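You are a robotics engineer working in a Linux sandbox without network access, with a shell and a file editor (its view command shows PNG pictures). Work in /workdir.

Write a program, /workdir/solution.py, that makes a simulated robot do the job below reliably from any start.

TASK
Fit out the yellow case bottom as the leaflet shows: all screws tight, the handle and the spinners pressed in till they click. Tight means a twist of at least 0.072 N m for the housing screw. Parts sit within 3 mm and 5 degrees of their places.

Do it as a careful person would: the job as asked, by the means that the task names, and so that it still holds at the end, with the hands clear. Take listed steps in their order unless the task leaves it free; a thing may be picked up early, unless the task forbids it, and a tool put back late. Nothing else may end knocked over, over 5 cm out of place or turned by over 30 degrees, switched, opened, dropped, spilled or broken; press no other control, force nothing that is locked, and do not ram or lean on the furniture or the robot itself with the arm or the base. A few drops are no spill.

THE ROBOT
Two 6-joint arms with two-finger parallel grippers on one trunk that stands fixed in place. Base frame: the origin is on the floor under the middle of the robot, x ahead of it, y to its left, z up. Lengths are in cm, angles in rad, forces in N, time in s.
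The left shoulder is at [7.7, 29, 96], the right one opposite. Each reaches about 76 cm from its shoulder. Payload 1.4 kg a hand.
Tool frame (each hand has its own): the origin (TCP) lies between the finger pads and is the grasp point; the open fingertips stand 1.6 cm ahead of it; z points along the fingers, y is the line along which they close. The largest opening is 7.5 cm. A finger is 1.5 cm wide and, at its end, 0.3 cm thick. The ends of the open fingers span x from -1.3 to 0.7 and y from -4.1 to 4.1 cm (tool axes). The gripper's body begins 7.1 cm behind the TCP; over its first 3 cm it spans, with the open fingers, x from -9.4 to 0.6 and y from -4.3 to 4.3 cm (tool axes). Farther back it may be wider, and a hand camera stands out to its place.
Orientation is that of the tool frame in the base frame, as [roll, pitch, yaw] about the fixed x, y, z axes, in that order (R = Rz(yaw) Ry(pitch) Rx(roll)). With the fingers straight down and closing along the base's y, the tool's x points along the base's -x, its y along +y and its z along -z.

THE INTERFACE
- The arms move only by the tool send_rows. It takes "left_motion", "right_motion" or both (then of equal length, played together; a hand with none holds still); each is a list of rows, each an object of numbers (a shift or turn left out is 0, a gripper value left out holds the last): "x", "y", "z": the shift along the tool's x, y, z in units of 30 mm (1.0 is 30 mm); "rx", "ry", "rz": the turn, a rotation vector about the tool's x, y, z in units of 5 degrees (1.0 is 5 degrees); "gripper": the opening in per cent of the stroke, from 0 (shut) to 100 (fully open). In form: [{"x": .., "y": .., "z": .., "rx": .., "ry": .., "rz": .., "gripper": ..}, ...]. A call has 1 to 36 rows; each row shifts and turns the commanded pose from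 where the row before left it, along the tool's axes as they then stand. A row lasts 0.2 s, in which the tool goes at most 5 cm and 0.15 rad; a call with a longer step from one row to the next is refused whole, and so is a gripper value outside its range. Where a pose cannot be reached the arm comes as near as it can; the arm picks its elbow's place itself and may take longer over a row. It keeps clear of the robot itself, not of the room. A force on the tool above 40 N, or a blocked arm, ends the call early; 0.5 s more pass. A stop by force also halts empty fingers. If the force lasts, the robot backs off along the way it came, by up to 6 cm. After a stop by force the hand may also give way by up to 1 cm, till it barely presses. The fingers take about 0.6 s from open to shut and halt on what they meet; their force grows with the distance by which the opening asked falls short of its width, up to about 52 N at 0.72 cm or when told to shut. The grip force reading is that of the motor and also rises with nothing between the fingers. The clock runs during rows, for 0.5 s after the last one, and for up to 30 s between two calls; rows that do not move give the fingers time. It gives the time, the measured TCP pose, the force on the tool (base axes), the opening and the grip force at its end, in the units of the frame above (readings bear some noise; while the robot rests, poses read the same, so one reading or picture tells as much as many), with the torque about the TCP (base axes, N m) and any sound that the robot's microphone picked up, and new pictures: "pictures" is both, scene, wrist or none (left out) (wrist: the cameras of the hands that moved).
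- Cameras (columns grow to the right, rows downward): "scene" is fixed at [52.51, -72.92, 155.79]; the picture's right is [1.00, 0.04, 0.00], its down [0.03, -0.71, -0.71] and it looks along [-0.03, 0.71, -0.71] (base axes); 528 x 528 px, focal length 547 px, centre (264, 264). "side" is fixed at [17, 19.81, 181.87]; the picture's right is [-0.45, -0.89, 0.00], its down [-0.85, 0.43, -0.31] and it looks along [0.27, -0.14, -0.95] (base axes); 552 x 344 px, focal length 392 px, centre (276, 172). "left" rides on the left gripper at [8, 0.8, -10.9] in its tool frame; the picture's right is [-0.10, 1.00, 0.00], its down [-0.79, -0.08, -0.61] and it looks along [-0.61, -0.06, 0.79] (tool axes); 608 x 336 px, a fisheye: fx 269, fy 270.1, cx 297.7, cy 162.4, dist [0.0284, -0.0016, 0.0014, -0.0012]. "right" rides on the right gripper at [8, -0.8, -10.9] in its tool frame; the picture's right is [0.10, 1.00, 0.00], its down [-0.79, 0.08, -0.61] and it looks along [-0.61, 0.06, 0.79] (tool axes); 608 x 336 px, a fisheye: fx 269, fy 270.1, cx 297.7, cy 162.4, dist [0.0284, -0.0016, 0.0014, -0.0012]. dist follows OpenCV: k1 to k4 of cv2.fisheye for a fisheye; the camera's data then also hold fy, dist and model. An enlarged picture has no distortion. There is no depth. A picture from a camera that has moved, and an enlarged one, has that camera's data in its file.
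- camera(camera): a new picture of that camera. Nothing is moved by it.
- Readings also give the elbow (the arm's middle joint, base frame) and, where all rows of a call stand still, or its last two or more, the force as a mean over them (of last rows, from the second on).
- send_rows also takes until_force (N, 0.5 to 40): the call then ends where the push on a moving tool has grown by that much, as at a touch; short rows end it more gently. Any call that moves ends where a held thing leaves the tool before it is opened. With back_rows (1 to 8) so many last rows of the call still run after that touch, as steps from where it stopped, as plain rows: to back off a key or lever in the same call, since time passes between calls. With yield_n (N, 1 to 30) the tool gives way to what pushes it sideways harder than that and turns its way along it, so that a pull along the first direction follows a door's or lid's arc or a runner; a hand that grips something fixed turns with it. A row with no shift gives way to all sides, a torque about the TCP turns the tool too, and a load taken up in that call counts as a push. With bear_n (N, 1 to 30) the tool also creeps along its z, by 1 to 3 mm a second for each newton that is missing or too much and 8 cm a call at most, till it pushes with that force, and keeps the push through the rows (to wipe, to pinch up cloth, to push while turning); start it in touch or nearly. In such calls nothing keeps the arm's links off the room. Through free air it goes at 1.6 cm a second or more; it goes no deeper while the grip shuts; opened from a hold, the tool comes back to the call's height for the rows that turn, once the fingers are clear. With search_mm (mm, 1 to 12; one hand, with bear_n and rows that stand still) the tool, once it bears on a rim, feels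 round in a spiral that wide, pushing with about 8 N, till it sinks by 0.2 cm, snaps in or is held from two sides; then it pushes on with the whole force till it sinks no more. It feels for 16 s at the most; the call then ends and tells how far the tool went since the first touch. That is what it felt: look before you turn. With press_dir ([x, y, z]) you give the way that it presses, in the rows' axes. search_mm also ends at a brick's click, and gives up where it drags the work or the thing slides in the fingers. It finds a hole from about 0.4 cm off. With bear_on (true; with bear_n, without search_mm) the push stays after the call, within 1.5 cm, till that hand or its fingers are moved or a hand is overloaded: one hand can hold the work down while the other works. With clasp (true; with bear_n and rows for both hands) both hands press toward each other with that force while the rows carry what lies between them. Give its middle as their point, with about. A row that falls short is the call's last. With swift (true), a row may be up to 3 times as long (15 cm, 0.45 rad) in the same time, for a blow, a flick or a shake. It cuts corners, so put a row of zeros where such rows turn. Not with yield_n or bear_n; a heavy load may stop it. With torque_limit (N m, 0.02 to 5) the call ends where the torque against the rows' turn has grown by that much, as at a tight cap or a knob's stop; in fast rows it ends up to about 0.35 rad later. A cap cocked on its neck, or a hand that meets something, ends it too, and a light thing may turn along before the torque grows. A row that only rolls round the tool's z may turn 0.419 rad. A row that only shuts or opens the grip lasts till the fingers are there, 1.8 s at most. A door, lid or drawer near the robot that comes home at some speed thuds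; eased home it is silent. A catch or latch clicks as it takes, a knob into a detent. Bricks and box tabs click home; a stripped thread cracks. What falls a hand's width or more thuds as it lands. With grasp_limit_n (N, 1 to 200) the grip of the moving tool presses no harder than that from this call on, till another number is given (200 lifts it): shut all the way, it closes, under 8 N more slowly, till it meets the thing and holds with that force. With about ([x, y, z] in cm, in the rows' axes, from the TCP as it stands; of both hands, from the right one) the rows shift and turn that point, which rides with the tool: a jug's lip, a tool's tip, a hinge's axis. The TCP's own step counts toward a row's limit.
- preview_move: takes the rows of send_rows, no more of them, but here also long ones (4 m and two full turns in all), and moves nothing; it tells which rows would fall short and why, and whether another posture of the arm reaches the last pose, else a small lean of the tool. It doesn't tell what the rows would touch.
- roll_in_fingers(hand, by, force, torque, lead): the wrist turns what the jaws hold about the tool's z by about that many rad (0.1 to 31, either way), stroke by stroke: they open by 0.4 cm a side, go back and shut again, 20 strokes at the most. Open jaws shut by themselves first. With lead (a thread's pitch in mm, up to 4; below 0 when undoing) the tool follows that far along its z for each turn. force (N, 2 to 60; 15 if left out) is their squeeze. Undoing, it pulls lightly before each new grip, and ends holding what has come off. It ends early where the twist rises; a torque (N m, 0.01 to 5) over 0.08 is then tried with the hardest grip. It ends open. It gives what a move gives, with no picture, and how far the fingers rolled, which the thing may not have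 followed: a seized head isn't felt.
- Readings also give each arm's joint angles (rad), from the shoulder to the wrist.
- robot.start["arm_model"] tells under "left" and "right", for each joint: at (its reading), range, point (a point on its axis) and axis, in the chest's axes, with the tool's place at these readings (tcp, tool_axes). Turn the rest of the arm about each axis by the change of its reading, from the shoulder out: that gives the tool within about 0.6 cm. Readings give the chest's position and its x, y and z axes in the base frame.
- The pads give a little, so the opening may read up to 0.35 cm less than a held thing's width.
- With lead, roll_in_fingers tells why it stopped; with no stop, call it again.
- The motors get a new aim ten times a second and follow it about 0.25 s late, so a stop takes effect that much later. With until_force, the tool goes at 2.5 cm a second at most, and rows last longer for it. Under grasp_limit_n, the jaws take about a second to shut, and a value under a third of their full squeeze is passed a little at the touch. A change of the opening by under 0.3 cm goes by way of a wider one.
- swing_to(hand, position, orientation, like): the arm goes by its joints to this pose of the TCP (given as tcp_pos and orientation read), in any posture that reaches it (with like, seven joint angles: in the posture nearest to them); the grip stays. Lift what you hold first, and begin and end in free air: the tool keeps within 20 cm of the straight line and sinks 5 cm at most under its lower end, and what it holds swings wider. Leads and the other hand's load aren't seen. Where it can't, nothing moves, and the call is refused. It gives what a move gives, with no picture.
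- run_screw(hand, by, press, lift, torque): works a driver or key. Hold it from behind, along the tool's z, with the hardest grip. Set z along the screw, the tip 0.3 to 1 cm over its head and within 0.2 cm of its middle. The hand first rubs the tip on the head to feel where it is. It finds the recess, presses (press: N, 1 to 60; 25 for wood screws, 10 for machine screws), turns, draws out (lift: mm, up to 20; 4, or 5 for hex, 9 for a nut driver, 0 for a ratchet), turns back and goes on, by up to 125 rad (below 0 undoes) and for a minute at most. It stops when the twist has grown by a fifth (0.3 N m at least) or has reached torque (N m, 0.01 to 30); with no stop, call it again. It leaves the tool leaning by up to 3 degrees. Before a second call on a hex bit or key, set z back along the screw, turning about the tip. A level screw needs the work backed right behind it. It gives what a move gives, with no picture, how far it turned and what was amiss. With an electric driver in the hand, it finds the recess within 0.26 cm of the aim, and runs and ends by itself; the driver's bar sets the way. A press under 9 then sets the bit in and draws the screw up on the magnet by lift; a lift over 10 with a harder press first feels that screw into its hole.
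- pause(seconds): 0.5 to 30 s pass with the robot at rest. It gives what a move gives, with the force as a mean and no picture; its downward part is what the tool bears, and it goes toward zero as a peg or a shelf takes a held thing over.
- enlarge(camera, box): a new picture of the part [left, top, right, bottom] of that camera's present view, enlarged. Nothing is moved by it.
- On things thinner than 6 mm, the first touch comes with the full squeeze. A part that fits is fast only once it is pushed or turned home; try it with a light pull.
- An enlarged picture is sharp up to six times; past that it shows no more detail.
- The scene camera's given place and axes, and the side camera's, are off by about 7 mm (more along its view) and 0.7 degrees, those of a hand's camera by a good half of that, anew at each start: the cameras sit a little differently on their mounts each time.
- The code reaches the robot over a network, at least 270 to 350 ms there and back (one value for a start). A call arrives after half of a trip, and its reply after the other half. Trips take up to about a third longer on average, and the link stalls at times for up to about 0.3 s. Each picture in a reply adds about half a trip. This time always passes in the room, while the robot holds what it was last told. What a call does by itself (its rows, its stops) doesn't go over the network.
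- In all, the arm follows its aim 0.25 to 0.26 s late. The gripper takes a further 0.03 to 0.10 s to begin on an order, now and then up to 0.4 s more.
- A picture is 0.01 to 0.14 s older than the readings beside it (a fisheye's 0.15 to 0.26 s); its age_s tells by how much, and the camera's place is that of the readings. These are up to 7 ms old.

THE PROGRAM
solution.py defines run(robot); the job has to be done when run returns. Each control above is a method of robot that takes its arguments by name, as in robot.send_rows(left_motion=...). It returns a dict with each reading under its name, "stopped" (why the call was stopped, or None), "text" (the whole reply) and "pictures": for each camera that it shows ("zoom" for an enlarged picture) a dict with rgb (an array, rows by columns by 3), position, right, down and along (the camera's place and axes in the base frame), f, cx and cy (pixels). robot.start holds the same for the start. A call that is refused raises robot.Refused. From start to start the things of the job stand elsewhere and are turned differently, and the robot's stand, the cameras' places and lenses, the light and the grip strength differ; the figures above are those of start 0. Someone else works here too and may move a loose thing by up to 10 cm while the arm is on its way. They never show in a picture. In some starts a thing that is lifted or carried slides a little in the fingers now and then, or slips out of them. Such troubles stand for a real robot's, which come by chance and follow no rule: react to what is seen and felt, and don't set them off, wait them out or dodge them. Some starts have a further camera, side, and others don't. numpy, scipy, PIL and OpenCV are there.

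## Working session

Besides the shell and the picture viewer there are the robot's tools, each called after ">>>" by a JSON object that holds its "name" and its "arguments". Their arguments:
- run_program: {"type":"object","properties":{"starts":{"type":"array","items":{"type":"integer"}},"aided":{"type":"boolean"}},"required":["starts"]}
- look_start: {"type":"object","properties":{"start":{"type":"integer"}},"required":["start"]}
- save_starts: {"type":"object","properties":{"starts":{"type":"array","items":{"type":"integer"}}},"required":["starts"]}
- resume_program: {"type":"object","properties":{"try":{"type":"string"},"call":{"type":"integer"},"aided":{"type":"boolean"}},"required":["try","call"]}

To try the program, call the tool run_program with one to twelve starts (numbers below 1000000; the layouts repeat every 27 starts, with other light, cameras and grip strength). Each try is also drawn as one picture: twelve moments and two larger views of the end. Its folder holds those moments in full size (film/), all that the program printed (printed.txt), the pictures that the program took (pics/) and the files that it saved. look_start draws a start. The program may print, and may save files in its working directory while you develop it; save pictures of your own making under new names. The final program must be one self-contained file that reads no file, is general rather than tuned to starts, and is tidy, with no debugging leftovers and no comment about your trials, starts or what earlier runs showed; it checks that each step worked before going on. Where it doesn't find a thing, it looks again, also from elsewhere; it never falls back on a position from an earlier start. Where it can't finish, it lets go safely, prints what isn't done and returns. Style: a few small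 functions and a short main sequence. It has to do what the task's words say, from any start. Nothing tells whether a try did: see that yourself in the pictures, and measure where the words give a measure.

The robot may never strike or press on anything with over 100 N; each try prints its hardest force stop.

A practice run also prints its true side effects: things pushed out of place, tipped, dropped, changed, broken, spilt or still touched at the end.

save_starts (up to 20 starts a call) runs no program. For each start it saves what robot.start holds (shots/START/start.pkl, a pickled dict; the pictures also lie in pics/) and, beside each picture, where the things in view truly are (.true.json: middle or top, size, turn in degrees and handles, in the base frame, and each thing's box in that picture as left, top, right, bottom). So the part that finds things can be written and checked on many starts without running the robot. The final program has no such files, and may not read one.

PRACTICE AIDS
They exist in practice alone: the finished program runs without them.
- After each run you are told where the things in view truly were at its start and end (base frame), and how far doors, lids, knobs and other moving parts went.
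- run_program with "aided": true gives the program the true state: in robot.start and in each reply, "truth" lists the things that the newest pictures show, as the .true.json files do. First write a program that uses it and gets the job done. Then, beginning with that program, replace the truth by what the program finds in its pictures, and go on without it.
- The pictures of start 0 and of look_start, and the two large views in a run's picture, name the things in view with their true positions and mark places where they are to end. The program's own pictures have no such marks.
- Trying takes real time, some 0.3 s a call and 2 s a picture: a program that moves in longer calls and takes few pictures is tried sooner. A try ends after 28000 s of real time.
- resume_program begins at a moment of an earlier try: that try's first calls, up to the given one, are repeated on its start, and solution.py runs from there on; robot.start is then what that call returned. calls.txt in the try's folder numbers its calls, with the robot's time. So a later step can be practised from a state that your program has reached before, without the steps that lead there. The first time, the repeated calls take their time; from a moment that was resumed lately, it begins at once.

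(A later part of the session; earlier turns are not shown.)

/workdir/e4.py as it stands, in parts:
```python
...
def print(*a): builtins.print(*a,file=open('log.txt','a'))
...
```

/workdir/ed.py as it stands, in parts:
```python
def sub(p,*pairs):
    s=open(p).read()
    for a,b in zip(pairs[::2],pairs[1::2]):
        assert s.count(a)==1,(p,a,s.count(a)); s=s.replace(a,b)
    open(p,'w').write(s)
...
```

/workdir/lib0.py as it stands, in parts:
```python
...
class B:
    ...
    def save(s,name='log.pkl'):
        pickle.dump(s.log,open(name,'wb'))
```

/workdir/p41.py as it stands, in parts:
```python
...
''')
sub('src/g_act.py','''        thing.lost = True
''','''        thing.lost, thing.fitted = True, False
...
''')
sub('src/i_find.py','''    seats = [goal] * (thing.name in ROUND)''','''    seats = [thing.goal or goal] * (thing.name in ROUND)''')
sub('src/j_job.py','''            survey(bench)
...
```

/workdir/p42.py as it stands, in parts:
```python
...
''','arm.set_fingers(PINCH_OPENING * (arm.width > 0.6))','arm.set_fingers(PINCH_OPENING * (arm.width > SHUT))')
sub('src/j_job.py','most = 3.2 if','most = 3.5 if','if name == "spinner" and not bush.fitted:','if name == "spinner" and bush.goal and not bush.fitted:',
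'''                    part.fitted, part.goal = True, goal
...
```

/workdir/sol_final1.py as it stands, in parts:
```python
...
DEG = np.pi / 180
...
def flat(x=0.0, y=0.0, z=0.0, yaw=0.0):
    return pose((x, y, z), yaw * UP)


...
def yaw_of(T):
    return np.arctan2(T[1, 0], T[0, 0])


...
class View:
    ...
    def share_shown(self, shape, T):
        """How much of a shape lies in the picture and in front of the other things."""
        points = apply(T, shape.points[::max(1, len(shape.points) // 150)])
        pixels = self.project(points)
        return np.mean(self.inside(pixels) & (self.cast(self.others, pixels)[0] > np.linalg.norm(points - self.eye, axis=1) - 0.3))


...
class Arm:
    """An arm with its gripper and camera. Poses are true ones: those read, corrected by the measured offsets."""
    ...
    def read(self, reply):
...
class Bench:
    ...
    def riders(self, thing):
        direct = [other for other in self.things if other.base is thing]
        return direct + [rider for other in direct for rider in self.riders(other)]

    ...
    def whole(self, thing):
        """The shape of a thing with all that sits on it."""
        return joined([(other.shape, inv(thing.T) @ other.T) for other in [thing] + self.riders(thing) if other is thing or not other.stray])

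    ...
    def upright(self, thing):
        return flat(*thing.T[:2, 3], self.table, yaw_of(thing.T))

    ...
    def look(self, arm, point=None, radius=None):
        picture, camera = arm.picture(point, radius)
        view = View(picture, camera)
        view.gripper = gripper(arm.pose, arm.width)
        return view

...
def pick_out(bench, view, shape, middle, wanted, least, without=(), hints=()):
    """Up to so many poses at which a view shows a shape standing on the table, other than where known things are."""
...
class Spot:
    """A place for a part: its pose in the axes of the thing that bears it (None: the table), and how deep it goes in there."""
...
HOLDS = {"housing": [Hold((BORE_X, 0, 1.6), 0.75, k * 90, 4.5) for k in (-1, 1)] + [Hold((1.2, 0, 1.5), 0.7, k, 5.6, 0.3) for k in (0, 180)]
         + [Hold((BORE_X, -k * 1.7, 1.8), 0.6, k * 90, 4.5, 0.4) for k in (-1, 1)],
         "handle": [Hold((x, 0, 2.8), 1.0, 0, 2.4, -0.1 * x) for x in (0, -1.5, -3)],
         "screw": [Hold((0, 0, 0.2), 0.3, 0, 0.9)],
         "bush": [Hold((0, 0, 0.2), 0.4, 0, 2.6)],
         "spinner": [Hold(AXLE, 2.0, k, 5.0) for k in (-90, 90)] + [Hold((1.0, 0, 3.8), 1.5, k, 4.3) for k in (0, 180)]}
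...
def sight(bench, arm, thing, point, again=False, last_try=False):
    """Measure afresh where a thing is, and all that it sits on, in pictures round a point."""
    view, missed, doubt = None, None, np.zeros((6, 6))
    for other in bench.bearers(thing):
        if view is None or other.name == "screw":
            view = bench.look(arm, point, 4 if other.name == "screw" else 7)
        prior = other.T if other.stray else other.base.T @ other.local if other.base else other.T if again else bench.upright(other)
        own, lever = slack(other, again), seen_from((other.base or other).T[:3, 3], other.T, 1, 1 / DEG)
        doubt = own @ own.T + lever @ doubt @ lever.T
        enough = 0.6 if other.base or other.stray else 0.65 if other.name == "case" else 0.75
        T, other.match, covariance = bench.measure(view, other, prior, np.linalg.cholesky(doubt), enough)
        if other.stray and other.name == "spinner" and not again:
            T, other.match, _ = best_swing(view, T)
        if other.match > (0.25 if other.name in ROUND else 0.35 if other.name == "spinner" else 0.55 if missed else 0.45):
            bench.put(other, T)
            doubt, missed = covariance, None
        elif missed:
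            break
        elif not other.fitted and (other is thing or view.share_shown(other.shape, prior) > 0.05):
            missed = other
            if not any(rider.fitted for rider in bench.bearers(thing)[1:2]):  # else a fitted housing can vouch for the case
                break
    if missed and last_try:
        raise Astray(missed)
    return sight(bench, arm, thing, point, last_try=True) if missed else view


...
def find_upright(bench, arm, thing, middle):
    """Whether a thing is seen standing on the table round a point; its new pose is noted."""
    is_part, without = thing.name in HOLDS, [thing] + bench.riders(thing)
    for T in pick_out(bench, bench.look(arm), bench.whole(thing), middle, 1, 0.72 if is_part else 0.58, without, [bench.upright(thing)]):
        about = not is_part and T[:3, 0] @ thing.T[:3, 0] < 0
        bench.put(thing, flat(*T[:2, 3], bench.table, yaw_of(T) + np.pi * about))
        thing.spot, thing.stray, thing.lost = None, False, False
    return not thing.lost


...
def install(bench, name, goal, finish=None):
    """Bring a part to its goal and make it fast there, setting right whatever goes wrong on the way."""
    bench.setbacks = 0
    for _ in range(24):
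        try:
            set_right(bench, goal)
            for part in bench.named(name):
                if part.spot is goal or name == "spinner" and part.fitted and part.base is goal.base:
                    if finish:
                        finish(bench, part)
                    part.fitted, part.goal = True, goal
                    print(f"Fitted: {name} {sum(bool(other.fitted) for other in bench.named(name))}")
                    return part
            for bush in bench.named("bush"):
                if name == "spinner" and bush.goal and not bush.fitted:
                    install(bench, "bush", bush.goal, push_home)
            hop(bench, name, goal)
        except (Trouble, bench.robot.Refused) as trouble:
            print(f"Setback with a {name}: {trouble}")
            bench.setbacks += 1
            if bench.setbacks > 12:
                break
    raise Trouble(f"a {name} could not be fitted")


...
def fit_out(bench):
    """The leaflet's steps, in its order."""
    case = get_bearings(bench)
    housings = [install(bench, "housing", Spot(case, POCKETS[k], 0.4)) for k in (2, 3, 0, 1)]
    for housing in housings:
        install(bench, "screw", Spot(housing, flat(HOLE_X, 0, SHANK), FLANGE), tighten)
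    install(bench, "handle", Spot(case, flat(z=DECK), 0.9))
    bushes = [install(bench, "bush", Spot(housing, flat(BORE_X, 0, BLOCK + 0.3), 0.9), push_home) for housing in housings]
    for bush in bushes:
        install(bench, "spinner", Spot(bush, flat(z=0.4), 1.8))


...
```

View /workdir/pics/m.png

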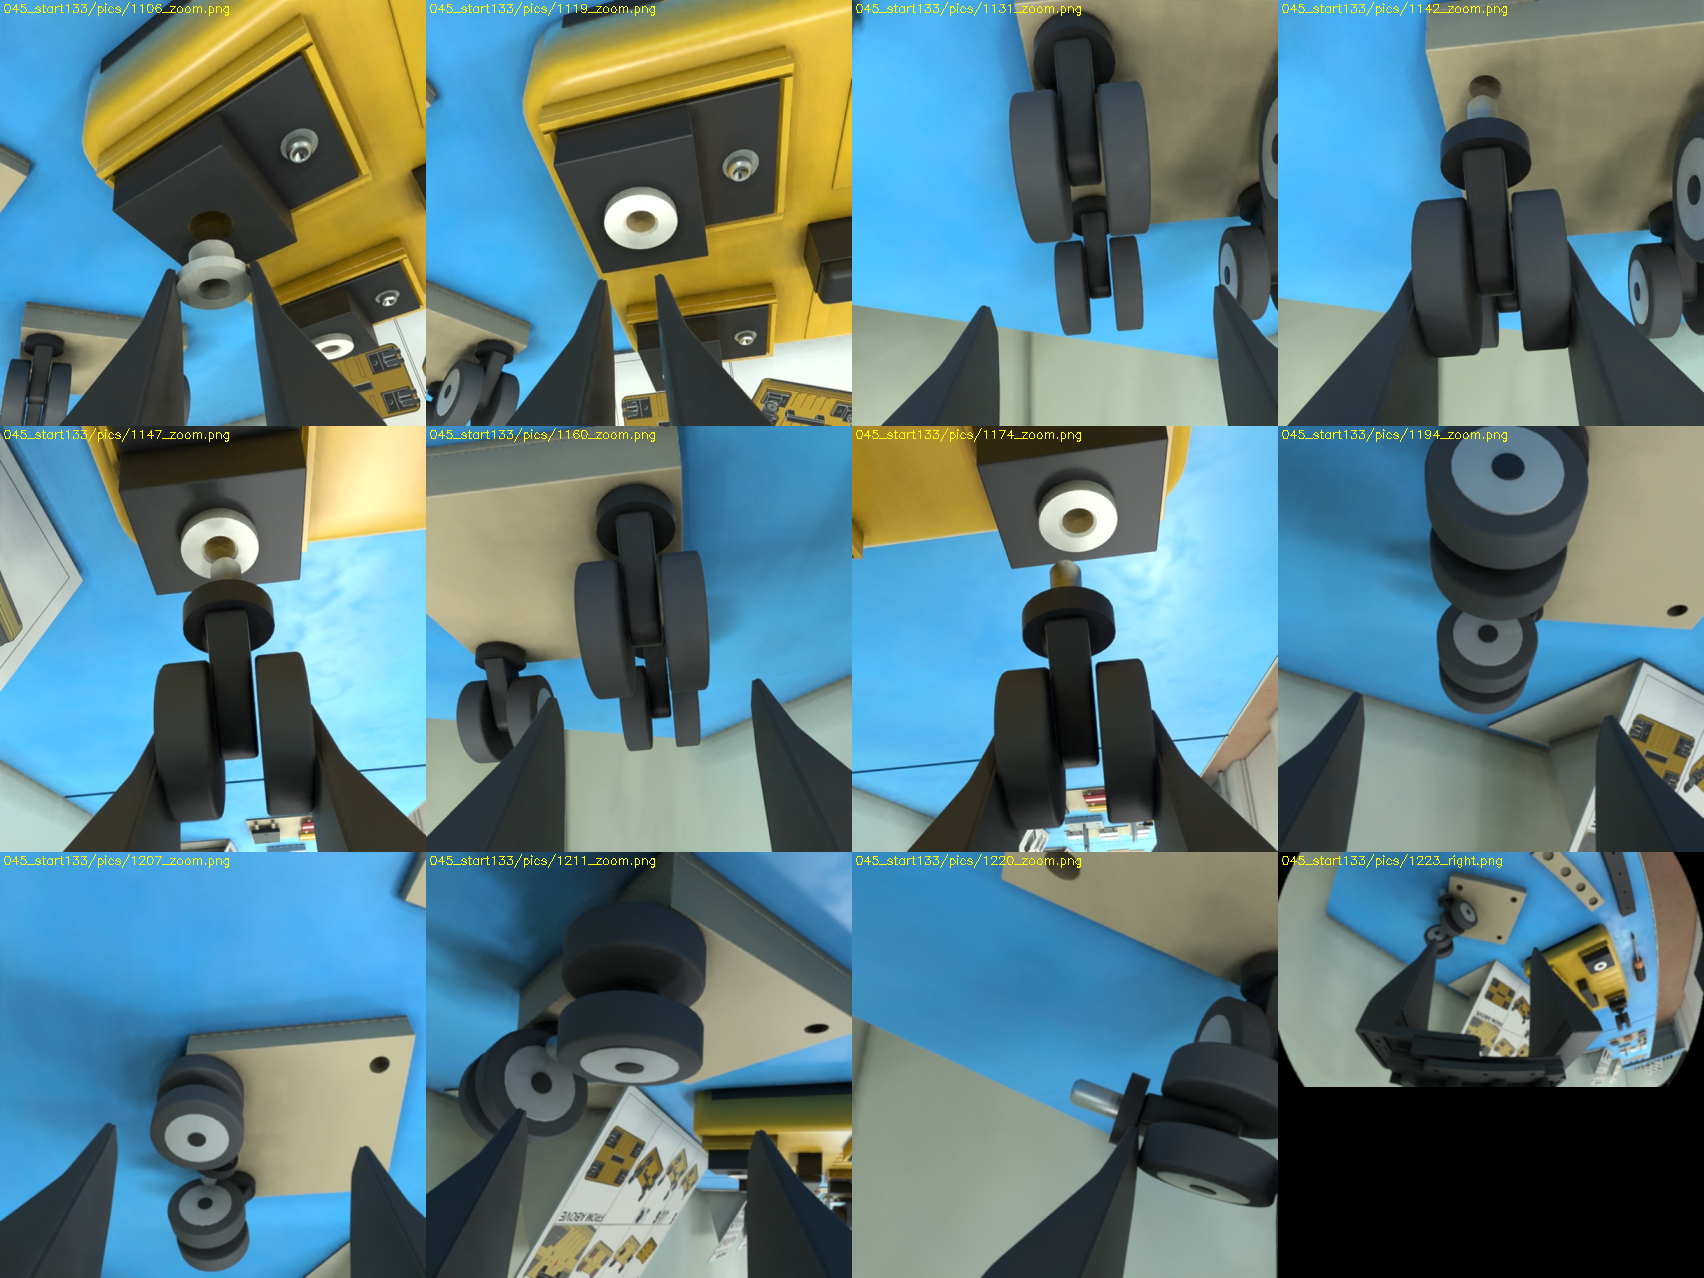

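View /workdir/runs/045_start111/film.png

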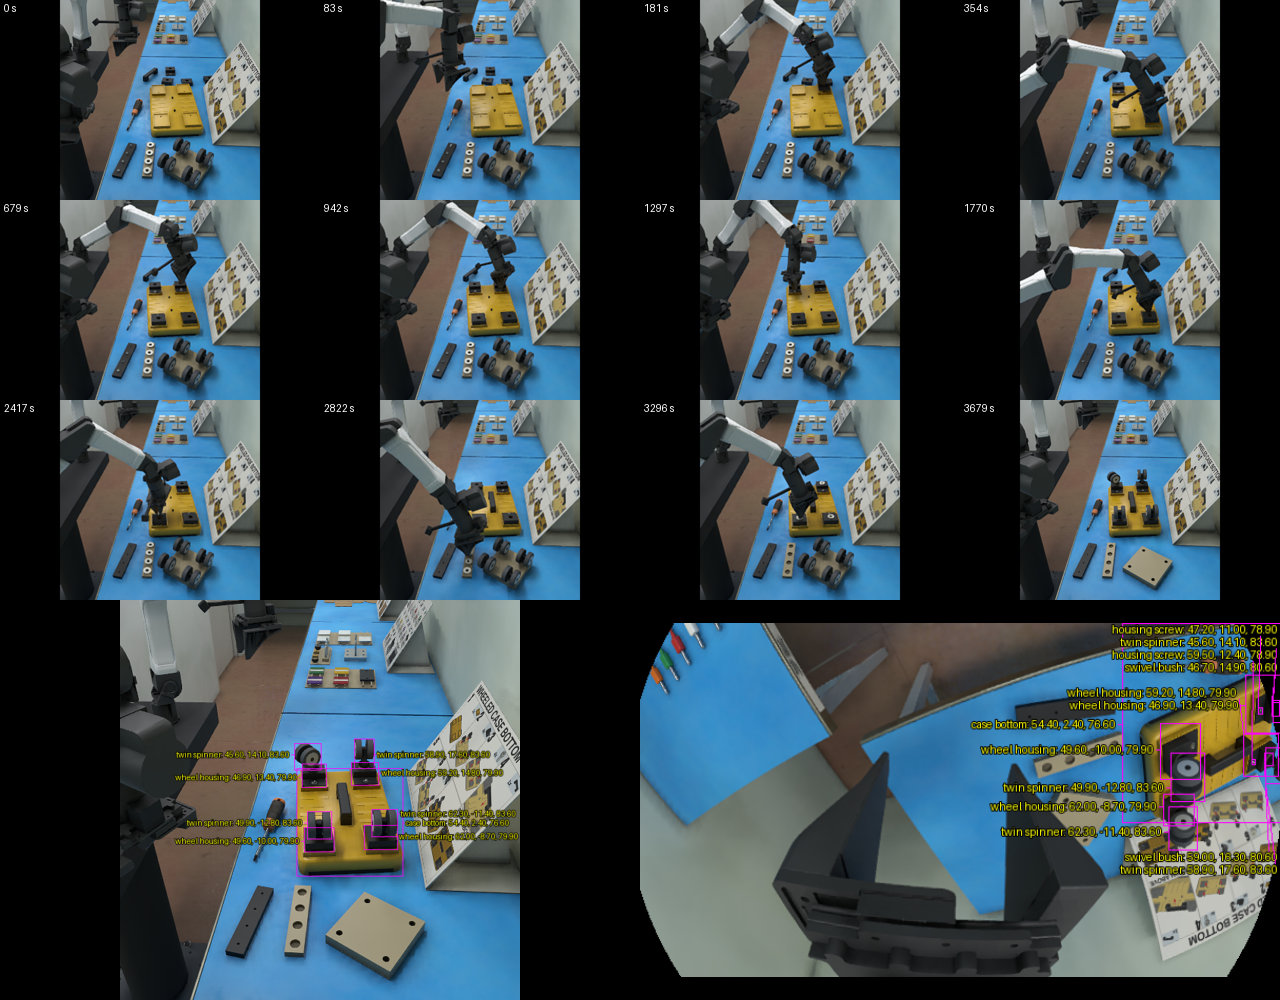

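```bash
cd /workdir; python3 - <<'E'
from ed import *
sub('src/g_act.py','(other is thing or view.share_shown(other.shape, prior) > 0.05)','(other is thing or not thing.stray and view.share_shown(other.shape, prior) > 0.05)')
sub('src/i_find.py','''    is_part, without = thing.name in HOLDS, [thing] + bench.riders(thing)
    for T in pick_out(bench, bench.look(arm), bench.whole(thing), middle, 1, 0.72 if is_part else 0.58, without, [bench.upright(thing)]):
''','''    is_part, without = thing.name in HOLDS, [thing] + [rider for rider in bench.riders(thing) if not rider.stray]
    least = 0.72 if is_part else 0.58 if bench.setbacks < 4 else 0.5
    for T in pick_out(bench, bench.look(arm), bench.whole(thing), middle, 1, least, without, [bench.upright(thing)]):
''')
sub('src/j_job.py','for _ in range(24):','for _ in range(36):','bench.setbacks > 12','bench.setbacks > 18',
'''        install(bench, "spinner", Spot(bush, flat(z=0.4), 1.8))
''','''        spinner = install(bench, "spinner", Spot(bush, flat(z=0.4), 1.8))
        if abs(yaw_of(spinner.local)) > 5 * DEG:
            print("This spinner clicked in while it was parked, and points another way than in the leaflet.")
''')
E
./fin.sh >/dev/null; diff sol_final1.py final.py; cp final.py solution.py; cat >> solution.py <<'E'


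import time
_T0, _play = time.time(), Arm.play
def _guarded(self, *a, **k):
    if time.time() - _T0 > 7020 or self.reply.get("t", 0) > 4000:
        raise RuntimeError("cut off by the practice time guard")
    return _play(self, *a, **k)
Arm.play = _guarded
E
python3 -c "exec(open('solution.py').read())"; grep -l "GAVE UP" runs/*/log.txt | head -3
```

```text
1191c1191
<         elif not other.fitted and (other is thing or view.share_shown(other.shape, prior) > 0.05):
---
>         elif not other.fitted and (other is thing or not thing.stray and view.share_shown(other.shape, prior) > 0.05):
1614,1615c1614,1616
<     is_part, without = thing.name in HOLDS, [thing] + bench.riders(thing)
<     for T in pick_out(bench, bench.look(arm), bench.whole(thing), middle, 1, 0.72 if is_part else 0.58, without, [bench.upright(thing)]):
---
>     is_part, without = thing.name in HOLDS, [thing] + [rider for rider in bench.riders(thing) if not rider.stray]
>     least = 0.72 if is_part else 0.58 if bench.setbacks < 4 else 0.5
>     for T in pick_out(bench, bench.look(arm), bench.whole(thing), middle, 1, least, without, [bench.upright(thing)]):
1809c1810
<     for _ in range(24):
---
>     for _ in range(36):
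1826c1827
<             if bench.setbacks > 12:
---
>             if bench.setbacks > 18:
1866c1867,1869
<         install(bench, "spinner", Spot(bush, flat(z=0.4), 1.8))
---
>         spinner = install(bench, "spinner", Spot(bush, flat(z=0.4), 1.8))
>         if abs(yaw_of(spinner.local)) > 5 * DEG:
>             print("This spinner clicked in while it was parked, and points another way than in the leaflet.")
runs/033_start0/log.txt
runs/033_start13/log.txt
runs/033_start2/log.txt
```

```bash
cd /workdir; diff final.py solution.py; wc -l final.py solution.py
```

```text
1880a1881,1889
> 
> 
> import time
> _T0, _play = time.time(), Arm.play
> def _guarded(self, *a, **k):
>     if time.time() - _T0 > 7020 or self.reply.get("t", 0) > 4000:
>         raise RuntimeError("cut off by the practice time guard")
>     return _play(self, *a, **k)
> Arm.play = _guarded
  1880 final.py
  1889 solution.py
  3769 total
```

```bash
cd /workdir; sed -i 's/_T0 > 7020/_T0 > 6720/' solution.py; diff final.py solution.py; python3 -m py_compile solution.py && echo ok
```

```text
1880a1881,1889
> 
> 
> import time
> _T0, _play = time.time(), Arm.play
> def _guarded(self, *a, **k):
>     if time.time() - _T0 > 6720 or self.reply.get("t", 0) > 4000:
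>         raise RuntimeError("cut off by the practice time guard")
>     return _play(self, *a, **k)
> Arm.play = _guarded
ok
```

>>> {"name": "run_program", "arguments": {"starts": [160,122], "aided": false}}

```text
start 160: the program ran to its end; ended at 3272 s after 1330 calls; force stops 0; side effects: none; picture: runs/046_start160/film.png
truly, at the start (base frame, cm): case bottom middle [48.7, 27.9, 76.6], turned -90.0 degrees; swivel bush middle [39.0, 3.9, 75.2], turned -78.0 degrees; swivel bush middle [39.8, 0.0, 75.2], turned -78.0 degrees; wheel housing middle [48.1, 51.8, 75.1], turned -78.0 degrees; wheel housing middle [45.3, 62.1, 75.1], turned 105.0 degrees; swivel bush middle [40.7, -3.9, 75.2], turned -78.0 degrees; wheel housing middle [56.2, 50.6, 75.1], turned -90.0 degrees; swivel bush middle [41.5, -7.8, 75.2], turned -78.0 degrees; wheel housing middle [70.1, 53.6, 75.1], turned 88.0 degrees; housing screw middle [33.1, 9.7, 75.2], turned -94.0 degrees; twin spinner middle [50.9, -6.3, 78.3], turned -56.0 degrees; housing screw middle [32.8, 5.7, 75.2], turned -94.0 degrees; twin spinner middle [55.9, -13.8, 78.3], turned -56.0 degrees; housing screw middle [32.5, 1.7, 75.2], turned -94.0 degrees; twin spinner middle [58.4, -1.3, 78.3], turned -56.0 degrees; housing screw middle [32.2, -2.2, 75.2], turned -94.0 degrees
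truly, at the end (base frame, cm): case bottom middle [50.1, 28.0, 76.6], turned -92.0 degrees; swivel bush middle [56.7, 41.0, 80.6], turned -76.0 degrees; swivel bush middle [44.4, 41.4, 80.6], turned -8.0 degrees; wheel housing middle [44.3, 40.0, 79.9], turned 88.0 degrees; wheel housing middle [56.7, 39.6, 79.9], turned 88.0 degrees; swivel bush middle [55.9, 14.5, 80.6], turned -57.0 degrees; wheel housing middle [56.0, 15.9, 79.9], turned -92.0 degrees; swivel bush middle [43.5, 14.9, 80.6], turned -20.0 degrees; wheel housing middle [43.5, 16.4, 79.9], turned -92.0 degrees; twin spinner middle [56.8, 42.4, 83.6], turned 89.0 degrees; twin spinner middle [55.9, 13.1, 83.6], turned -92.0 degrees; housing screw middle [56.0, 18.4, 78.9], turned 176.0 degrees; twin spinner middle [44.4, 42.8, 83.6], turned 89.0 degrees; housing screw middle [43.6, 18.8, 78.9], turned 161.0 degrees; twin spinner middle [43.4, 13.6, 83.6], turned -92.0 degrees; grab handle middle [50.1, 28.0, 79.7], turned 88.0 degrees
Fitted: housing 1
Fitted: housing 2
Fitted: housing 3
Setback with a housing: the housing doesn't go home
Setback with a housing: the housing doesn't go home
Setback with a housing: the housing doesn't go home
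Fitted: housing 4
Fitted: screw 1
Fitted: screw 2
Fitted: screw 3
Fitted: screw 4
Fitted: handle 1
Setback with a bush: stopped in row 1 (left hand): the held thing left the tool; the commanded pose is now the measured one
Fitted: bush 1
Fitted: bush 2
Fitted: bush 3
Fitted: bush 4
Fitted: spinner 1
Fitted: spinner 2
Fitted: spinner 3
Fitted: spinner 4
Done: housings, screws, handle, bushes and spinners are fitted.

start 122: the program crashed; ended at 4002 s after 1570 calls; force stops 0; side effects: none; picture: runs/046_start122/film.png
truly, at the start (base frame, cm): case bottom middle [54.7, 2.0, 76.6], turned -85.0 degrees; swivel bush middle [44.0, -22.7, 75.2], turned -76.0 degrees; swivel bush middle [45.0, -26.6, 75.2], turned -76.0 degrees; wheel housing middle [55.3, 27.0, 75.1], turned -89.0 degrees; wheel housing middle [53.3, 42.2, 75.1], turned 88.0 degrees; swivel bush middle [46.0, -30.5, 75.2], turned -76.0 degrees; wheel housing middle [64.9, 29.6, 75.1], turned -69.0 degrees; swivel bush middle [47.0, -34.3, 75.2], turned -76.0 degrees; wheel housing middle [68.6, 41.6, 75.1], turned 70.0 degrees; twin spinner middle [53.5, -30.5, 78.3], turned -75.0 degrees; twin spinner middle [55.8, -39.2, 78.3], turned -75.0 degrees; twin spinner middle [62.1, -28.1, 78.3], turned -75.0 degrees; twin spinner middle [64.5, -36.8, 78.3], turned -75.0 degrees; grab handle middle [41.2, 29.9, 75.6], turned -85.0 degrees; screw rack middle [36.9, -22.4, 74.6], turned -90.0 degrees; bush rack middle [45.5, -28.5, 74.6], turned -76.0 degrees
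truly, at the end (base frame, cm): case bottom middle [53.6, 1.0, 76.6], turned -85.0 degrees; swivel bush middle [44.0, -22.7, 75.2], turned -76.0 degrees; swivel bush middle [45.0, -26.6, 75.2], turned -76.0 degrees; wheel housing middle [46.3, 12.3, 79.9], turned 95.0 degrees; wheel housing middle [58.7, 13.4, 79.9], turned 95.0 degrees; swivel bush middle [46.0, -30.5, 75.2], turned -76.0 degrees; wheel housing middle [61.0, -10.2, 79.9], turned -85.0 degrees; swivel bush middle [47.0, -34.3, 75.2], turned -76.0 degrees; wheel housing middle [48.6, -11.3, 79.9], turned -85.0 degrees; housing screw middle [58.9, 11.0, 78.9], turned 175.0 degrees; twin spinner middle [53.5, -30.5, 78.3], turned -75.0 degrees; housing screw middle [46.6, 9.8, 78.9], turned 179.0 degrees; twin spinner middle [55.8, -39.2, 78.3], turned -75.0 degrees; housing screw middle [60.7, -7.7, 78.9], turned -71.0 degrees; twin spinner middle [62.1, -28.1, 78.3], turned -75.0 degrees; housing screw middle [48.3, -8.9, 78.9], turned 156.0 degrees
Fitted: housing 1
Fitted: housing 2
Fitted: housing 3
Fitted: housing 4
Fitted: screw 1
Fitted: screw 2
Fitted: screw 3
Fitted: screw 4
Setback with a handle: stopped in row 7 (left hand): the held thing left the tool; the commanded pose is now the measured one
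Setback with a handle: the handle isn't where it was
Setback with a handle: the handle isn't where it was
Setback with a handle: the handle isn't where it was
Setback with a handle: the handle isn't where it was
Setback with a handle: the handle isn't where it was
Setback with a handle: the handle isn't where it was
Setback with a handle: the handle isn't where it was
Setback with a handle: the handle isn't where it was
Traceback (most recent call last):
  File "solution.py", line 1875, in run
    fit_out(bench)
    ~~~~~~~^^^^^^^
  File "solution.py", line 1864, in fit_out
    install(bench, "handle", Spot(case, flat(z=DECK), 0.9))
    ~~~~~~~^^^^^^^^^^^^^^^^^^^^^^^^^^^^^^^^^^^^^^^^^^^^^^^^
  File "solution.py", line 1812, in install
    set_right(bench, goal)
    ~~~~~~~~~^^^^^^^^^^^^^
  File "solution.py", line 1796, in set_right
    find_again(bench, thing, goal)
    ~~~~~~~~~~^^^^^^^^^^^^^^^^^^^^
  File "solution.py", line 1639, in find_again
    best = max(best, search(bench, arm, thing, middle, -turn or 0.6, seats), key=itemgetter(0))
                     ~~~~~~^^^^^^^^^^^^^^^^^^^^^^^^^^^^^^^^^^^^^^^^^^^^^^^^
  File "solution.py", line 1588, in search
    bench.travel(arm, bench.viewpoint(arm, middle, 18 + size, turn))
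    ~~~~~~~~~~~~^^^^^^^^^^^^^^^^^^^^^^^^^^^^^^^^^^^^^^^^^^^^^^^^^^^^
  File "solution.py", line 814, in travel
    arm.play(aims, opening, pace=0.6 if arm.held else 0.9)
    ~~~~~~~~^^^^^^^^^^^^^^^^^^^^^^^^^^^^^^^^^^^^^^^^^^^^^^
  File "solution.py", line 1887, in _guarded
    raise RuntimeError("cut off by the practice time guard")
RuntimeError: cut off by the practice time guard
```

```bash
cd /workdir; cp final.py solution.py; python3 -m py_compile solution.py && echo restored; sed -n 1575,1665p final.py; sed -n 1780,1880p final.py
```

```text
restored
    size, wide, likely = np.cbrt(np.prod(part.shape.high - part.shape.low)), look_for(bench, arm, part, middle, 11), []
    poses = guesses(bench, wide, part, middle, size) + [seat.T for seat in seats if np.linalg.norm((seat.T[:3, 3] - middle)[:2]) < 8]
    judged = [judge(wide, part, T, loose(0.1 + 0.1 * size, 10, 0.07 * size + 0.05, 3 + 2 * size)) for T in poses]
    if judged and part.name == "spinner":
        judged.append(judge(wide, part, best_swing(wide, max(judged, key=itemgetter(0))[1])[0], loose(0.1, 2)))
    for score, T in sorted(judged, key=itemgetter(0), reverse=True):
        if score > 0.65 and not any(alike(T, other, 0.4) for _, other in likely):
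            likely.append((score, T))
    if not likely:
        return 0.0, part.T
    middle = apply(likely[0][1], part.shape.middle)
    mark = bench.landmark(middle) or part
    before, spread = mark.T, loose(0.2 + 0.03 * size, 5, 0.1 + 0.05 * size, 4)
    bench.travel(arm, bench.viewpoint(arm, middle, 18 + size, turn))
    close = look_for(bench, arm, part, middle, 8)
    judged = [(score, judge(close, part, mark.T @ inv(before) @ T, spread)) for score, T in likely[:6]]
    score, T = max(((score + more, T) for score, (more, T) in judged), key=itemgetter(0))
    return score, best_swing(close, T)[0] if part.name == "spinner" else T


def note_found(bench, part, T, seats):
    """Note a part at T: in one of the seats, or else astray on whatever bears it."""
    part.finds.append(T)
    part.T, part.base, part.spot, part.taken, part.stray, part.lost = T, bench.landmark(T[:3, 3]), None, True, True, False
    for seat in seats:
        off = inv(seat.T) @ T
        if np.linalg.norm(off[:2, 3]) < 0.3 and -0.8 < off[2, 3] < 0.4 and off[2, 2] > np.cos(7 * DEG):
            part.base, part.spot, part.stray, part.local = seat.base, seat, False, seat.local @ flat(z=min(0, off[2, 3]), yaw=yaw_of(off))
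            return
    drops = np.arange(-0.4, 0.4, 0.02)
    points = apply(T, part.shape.points)
    room = bench.clearance(points[points[:, 2] < points[:, 2].min() + 0.2] - drops[:, None, None] * UP, [part])
    if room[0] > 0 > room[-1]:
        part.T = raised(T, -drops[np.argmax(room < 0)])
    part.local = inv(part.base.T) @ part.T if part.base else None


def find_upright(bench, arm, thing, middle):
    """Whether a thing is seen standing on the table round a point; its new pose is noted."""
    is_part, without = thing.name in HOLDS, [thing] + [rider for rider in bench.riders(thing) if not rider.stray]
    least = 0.72 if is_part else 0.58 if bench.setbacks < 4 else 0.5
    for T in pick_out(bench, bench.look(arm), bench.whole(thing), middle, 1, least, without, [bench.upright(thing)]):
        about = not is_part and T[:3, 0] @ thing.T[:3, 0] < 0
        bench.put(thing, flat(*T[:2, 3], bench.table, yaw_of(T) + np.pi * about))
        thing.spot, thing.stray, thing.lost = None, False, False
    return not thing.lost


def find_again(bench, thing, goal):
    """Look round, from place to place, for a thing that has been moved or has fallen."""
    last, best, is_part = thing.T[:3, 3], (1.5, None), thing.name in HOLDS
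    arm = min(bench.arms, key=lambda arm: np.linalg.norm(last - arm.chain.points[0]) - 100 * bool(arm.held))
    seats = [thing.goal or goal] * (thing.name in ROUND) + [spot for spot in stands(bench, thing, True) if spot.depth] if is_part else []
    if is_part:
        thing.base = None
    for x, y, turn in ((0, 0, 0), (0, 0, -0.7), (-9, 0, 0), (0, 0, 0.7), (0, 11, 0), (0, -11, 0), (9, 0, 0), (-12, 11, 0), (-12, -11, 0), (-19, 0, 0),
                       (8, 14, 0), (8, -14, 0)):
        middle = np.r_[max(last[0] + x, NEAREST - 3), last[1] + y, bench.table + 2]
        turn += 0.5 * (bench.whim() - bench.whim())
        try:
            bench.travel(arm, bench.viewpoint(arm, middle, 27 if is_part else 34, turn), None if arm.held else WIDE)
            if (thing.name in STOCK or not is_part) and find_upright(bench, arm, thing, middle):
                return
            if is_part:
                best = max(best, search(bench, arm, thing, middle, -turn or 0.6, seats), key=itemgetter(0))
        except Trouble as trouble:
            print(f"While looking for the {thing.name}: {trouble}")
        if best[0] > 2.2:
            break
    if best[1] is None:
        bench.setbacks += 3
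        raise Trouble(f"the {thing.name} is not to be found")
    note_found(bench, thing, best[1], seats)


# ---------------------------------------------------------------- the job

PUSH, HOOK, RAKE = Hold((0, 0, 0.4), 0, 0, 0.8), Hold((0, 0, 0), 0, 0, 0), Hold((0, 0, 0), 0.25, 0, 0)


def push_home(bench, bush):
    """Push a bush the last bit into its housing with the fingertips, and see that it sits."""
    bush.local = flat(BORE_X, 0, BLOCK)
    costs, likes = reaches(bench, "bush", [PUSH], bush.base.T @ bush.local, 2, [bush])
    best = np.argmin(costs + [arm.parked for arm, _, _ in ways(bench, [PUSH])])
    (arm, _, tilt), bush.T, bush.local = ways(bench, [PUSH])[best], likes[best], inv(bush.base.T) @ likes[best]
    bench.travel(arm, raised(bush.T @ PUSH.tool(tilt), 2), PUSH.opening)
    sight(bench, arm, bush, bush.T[:3, 3])
    T = bush.base.T @ bush.local @ PUSH.tool(tilt)
    peck(arm, T, 0.2, 0.4)
    press(arm, T, bush.T[:3, 3], 7)
    pick(bench, arm, part, hold, tilt)
    place(bench, arm, spot, turn, spot is goal)


def set_right(bench, goal):
    """After a setback: find what is lost, and put down what is still held."""
    for arm in bench.arms:
        if arm.held:
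            arm.read(bench.robot.pause(seconds=1))
            if arm.fumbled:
                let_go(bench, arm)
            else:
                arm.anchor(arm.chain.within(arm.q))
                arm.lift(2)
    for thing in bench.things:
        if thing.lost:
            find_again(bench, thing, goal)
    for arm in bench.arms:
        if arm.held:
            sight_held(bench, arm, doubt=0.25)
            way = way_on(bench, arm, goal)
            if way is None:
                let_go(bench, arm)
                raise Trouble("there is no place for what the hand holds")
            place(bench, arm, *way, way[0] is goal)


def install(bench, name, goal, finish=None):
    """Bring a part to its goal and make it fast there, setting right whatever goes wrong on the way."""
    bench.setbacks = 0
    for _ in range(36):
        try:
            set_right(bench, goal)
            for part in bench.named(name):
                if part.spot is goal or name == "spinner" and part.fitted and part.base is goal.base:
                    if finish:
                        finish(bench, part)
                    part.fitted, part.goal = True, goal
                    print(f"Fitted: {name} {sum(bool(other.fitted) for other in bench.named(name))}")
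                    return part
            for bush in bench.named("bush"):
                if name == "spinner" and bush.goal and not bush.fitted:
                    install(bench, "bush", bush.goal, push_home)
            hop(bench, name, goal)
        except (Trouble, bench.robot.Refused) as trouble:
            print(f"Setback with a {name}: {trouble}")
            bench.setbacks += 1
            if bench.setbacks > 18:
                break
    raise Trouble(f"a {name} could not be fitted")


def get_bearings(bench):
    """Find the case, learn how far the arms' readings are off, and find the parts."""
    for attempt in range(3):
        try:
            bench.things = []
            calibrate(bench, find_case(bench))
            survey(bench, bench.things[0])
            return bench.things[0]
        except Trouble as trouble:
            if attempt == 2:
                raise
            print(f"Looking again: {trouble}")
            stand_clear(bench)


def stand_clear(bench):
    """Leave both hands empty and away from the work."""
    for arm in bench.arms * 2:
        try:
            if arm.held:
                let_go(bench, arm)
            bench.park(arm)
        except Trouble as trouble:
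            print(f"While taking the {arm.side} hand away: {trouble}")


def fit_out(bench):
    """The leaflet's steps, in its order."""
    case = get_bearings(bench)
    housings = [install(bench, "housing", Spot(case, POCKETS[k], 0.4)) for k in (2, 3, 0, 1)]
    for housing in housings:
        install(bench, "screw", Spot(housing, flat(HOLE_X, 0, SHANK), FLANGE), tighten)
    install(bench, "handle", Spot(case, flat(z=DECK), 0.9))
    bushes = [install(bench, "bush", Spot(housing, flat(BORE_X, 0, BLOCK + 0.3), 0.9), push_home) for housing in housings]
    for bush in bushes:
        spinner = install(bench, "spinner", Spot(bush, flat(z=0.4), 1.8))
        if abs(yaw_of(spinner.local)) > 5 * DEG:
            print("This spinner clicked in while it was parked, and points another way than in the leaflet.")


def run(robot):
    bench = Bench(robot)
    try:
        fit_out(bench)
        print("Done: housings, screws, handle, bushes and spinners are fitted.")
    except (Trouble, robot.Refused) as trouble:
        missing = {name: (1 if name == "handle" else 4) - sum(bool(part.fitted) for part in bench.named(name)) for name in HOLDS}
        print(f"Not done: {trouble}. Still to fit: {missing}")
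    stand_clear(bench)
```

View /workdir/runs/046_start122/film.png

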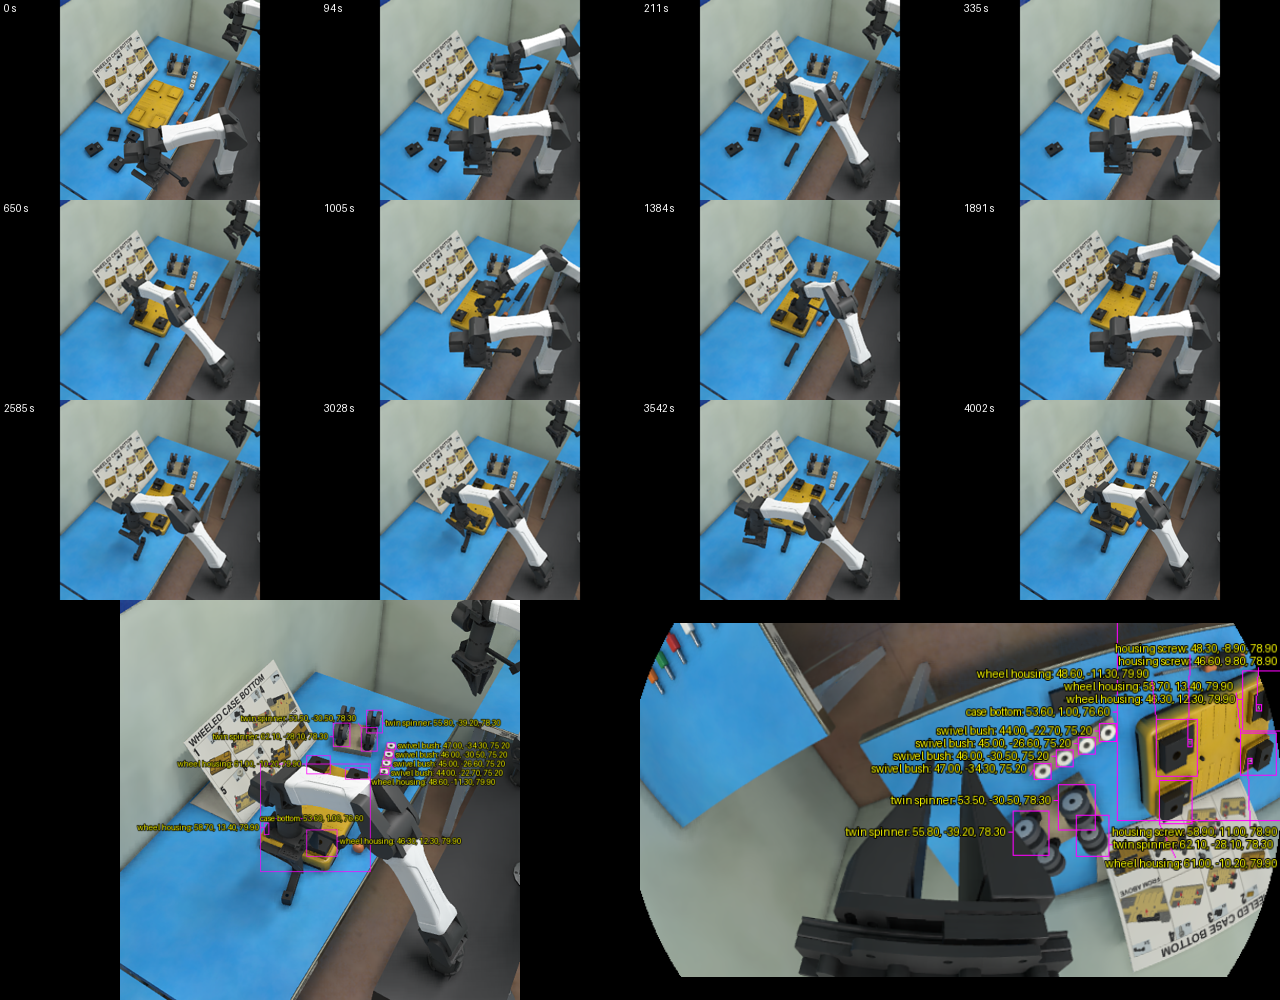

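View /workdir/runs/046_start160/film.png

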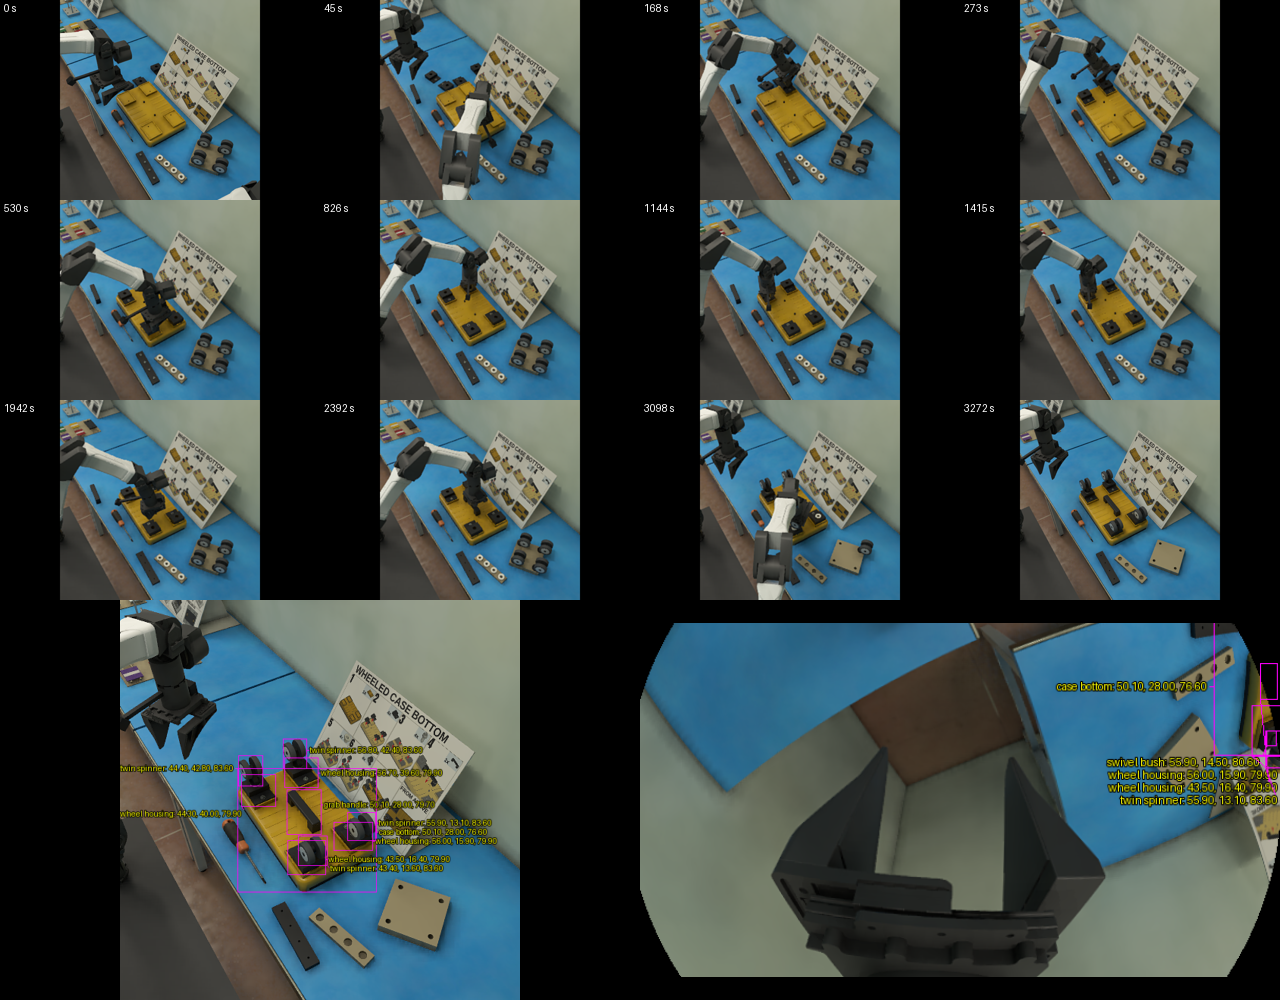

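```bash
cd /workdir; R=runs/046_start122; ls $R | head; ls $R/pics | tail -40 | tr '\n' ' '; grep -n "isn't where it was" final.py; grep -n "finds" final.py; sed -n 1540,1576p final.py; python3 - <<'E'
import glob
from PIL import Image, ImageDraw
fs=sorted(glob.glob('/workdir/runs/046_start122/pics/*.png')+glob.glob('/workdir/runs/046_start122/pics/*.jpg'), key=lambda f:int(f.split('/')[-1].split('_')[0]))[-12:]
W=Image.new('RGB',(4*450,3*330))
for i,f in enumerate(fs):
    im=Image.open(f).convert('RGB'); im.thumbnail((450,330)); ImageDraw.Draw(im).text((3,3),f.split('/')[-1],fill=(255,0,0)); W.paste(im,((i%4)*450,(i//4)*330))
W.save('/workdir/loop122.png')
E
```

```text
calls.txt
film
film.png
pics
printed.txt
solution.py
922_zoom.json 922_zoom.png 923_zoom.json 923_zoom.png 928_zoom.json 928_zoom.png 929_zoom.json 929_zoom.png 934_zoom.json 934_zoom.png 935_zoom.json 935_zoom.png 946_zoom.json 946_zoom.png 947_zoom.json 947_zoom.png 953_zoom.json 953_zoom.png 954_zoom.json 954_zoom.png 963_zoom.json 963_zoom.png 964_zoom.json 964_zoom.png 972_zoom.json 972_zoom.png 973_zoom.json 973_zoom.png 979_zoom.json 979_zoom.png 980_zoom.json 980_zoom.png 986_zoom.json 986_zoom.png 987_zoom.json 987_zoom.png 994_zoom.json 994_zoom.png 995_zoom.json 995_zoom.png 1140:    """A thing isn't where it was thought to be."""
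1143:        super().__init__(f"the {thing.name} isn't where it was")
709:        self.finds = []  # the poses in which it has been found after going astray
1566:    """Fit a fallen part near T; its score is lowered by the way from where it was lost and by earlier finds that led nowhere."""
1569:    doubt = 0.008 * np.linalg.norm((T - part.T)[:2, 3]) + 0.1 * sum(alike(T, other, 1.5) for other in part.finds)
1597:    part.finds.append(T)
    scores = cv2.matchTemplate(patch, inside, cv2.TM_CCORR) / (inside.sum() + cv2.matchTemplate(patch, ring, cv2.TM_CCORR))
    best = np.array(np.unravel_index(scores.argmax(), scores.shape))[::-1] - reach
    rays = view.rays(np.array([middle, middle + best / scale]))
    ends = rays / rays[:, 2:] * (T[2, 3] - view.eye[2])
    return scores.max(), flat(*ends[1] - ends[0]) @ T


def guesses(bench, view, part, middle, size):
    """Poses in which a part could lie at the odd patches of a view: on what is straight under it, or against what is nearest."""
    found = []
    for pixel in odd_patches(view, middle, size, 5):
        line = view.eye + view.rays(pixel[None]) * np.arange(10, 70, 0.1)[:, None]
        room = bench.clearance(line[:, None], [part])
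        for T, height in rests(part):
            against, on = np.argmax(room < height), np.argmax(bench.clearance(line[:, None] - height * UP, [part]) < 0)
            for place in line[[k for k in ([on] if on - against < 5 else [on, against]) if k]]:
                tried = [overlap(view, part.shape, flat(*place) @ turn @ T, 14) for turn in yaws_for(part.name, T, 15)]
                found += [guess for k, guess in enumerate(tried) if guess[0] >= max(tried[k - 1][0], tried[(k + 1) % len(tried)][0])]
    return [T for _, T in sorted(found, key=itemgetter(0), reverse=True)[:20]]


def alike(A, B, distance):
    return np.linalg.norm((A - B)[:3, 3]) < distance and A[:3, 2] @ B[:3, 2] > 0.95


def judge(view, part, T, spread):
    """Fit a fallen part near T; its score is lowered by the way from where it was lost and by earlier finds that led nowhere."""
    T, match, _ = best_fit([view], part.shape, T, spread, 0.5, 1)
    filled = max(overlap(view, part.shape, T)[0], (match - 0.1) * (part.name not in ROUND))
    doubt = 0.008 * np.linalg.norm((T - part.T)[:2, 3]) + 0.1 * sum(alike(T, other, 1.5) for other in part.finds)
    return match + filled + 0.1 * (T[2, 2] > 0.98) - doubt, T


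def search(bench, arm, part, middle, turn, seats):
    """The likeliest pose of a fallen part round a point, judged in a wide view and in a closer one, and its score."""
    size, wide, likely = np.cbrt(np.prod(part.shape.high - part.shape.low)), look_for(bench, arm, part, middle, 11), []
    poses = guesses(bench, wide, part, middle, size) + [seat.T for seat in seats if np.linalg.norm((seat.T[:3, 3] - middle)[:2]) < 8]
```

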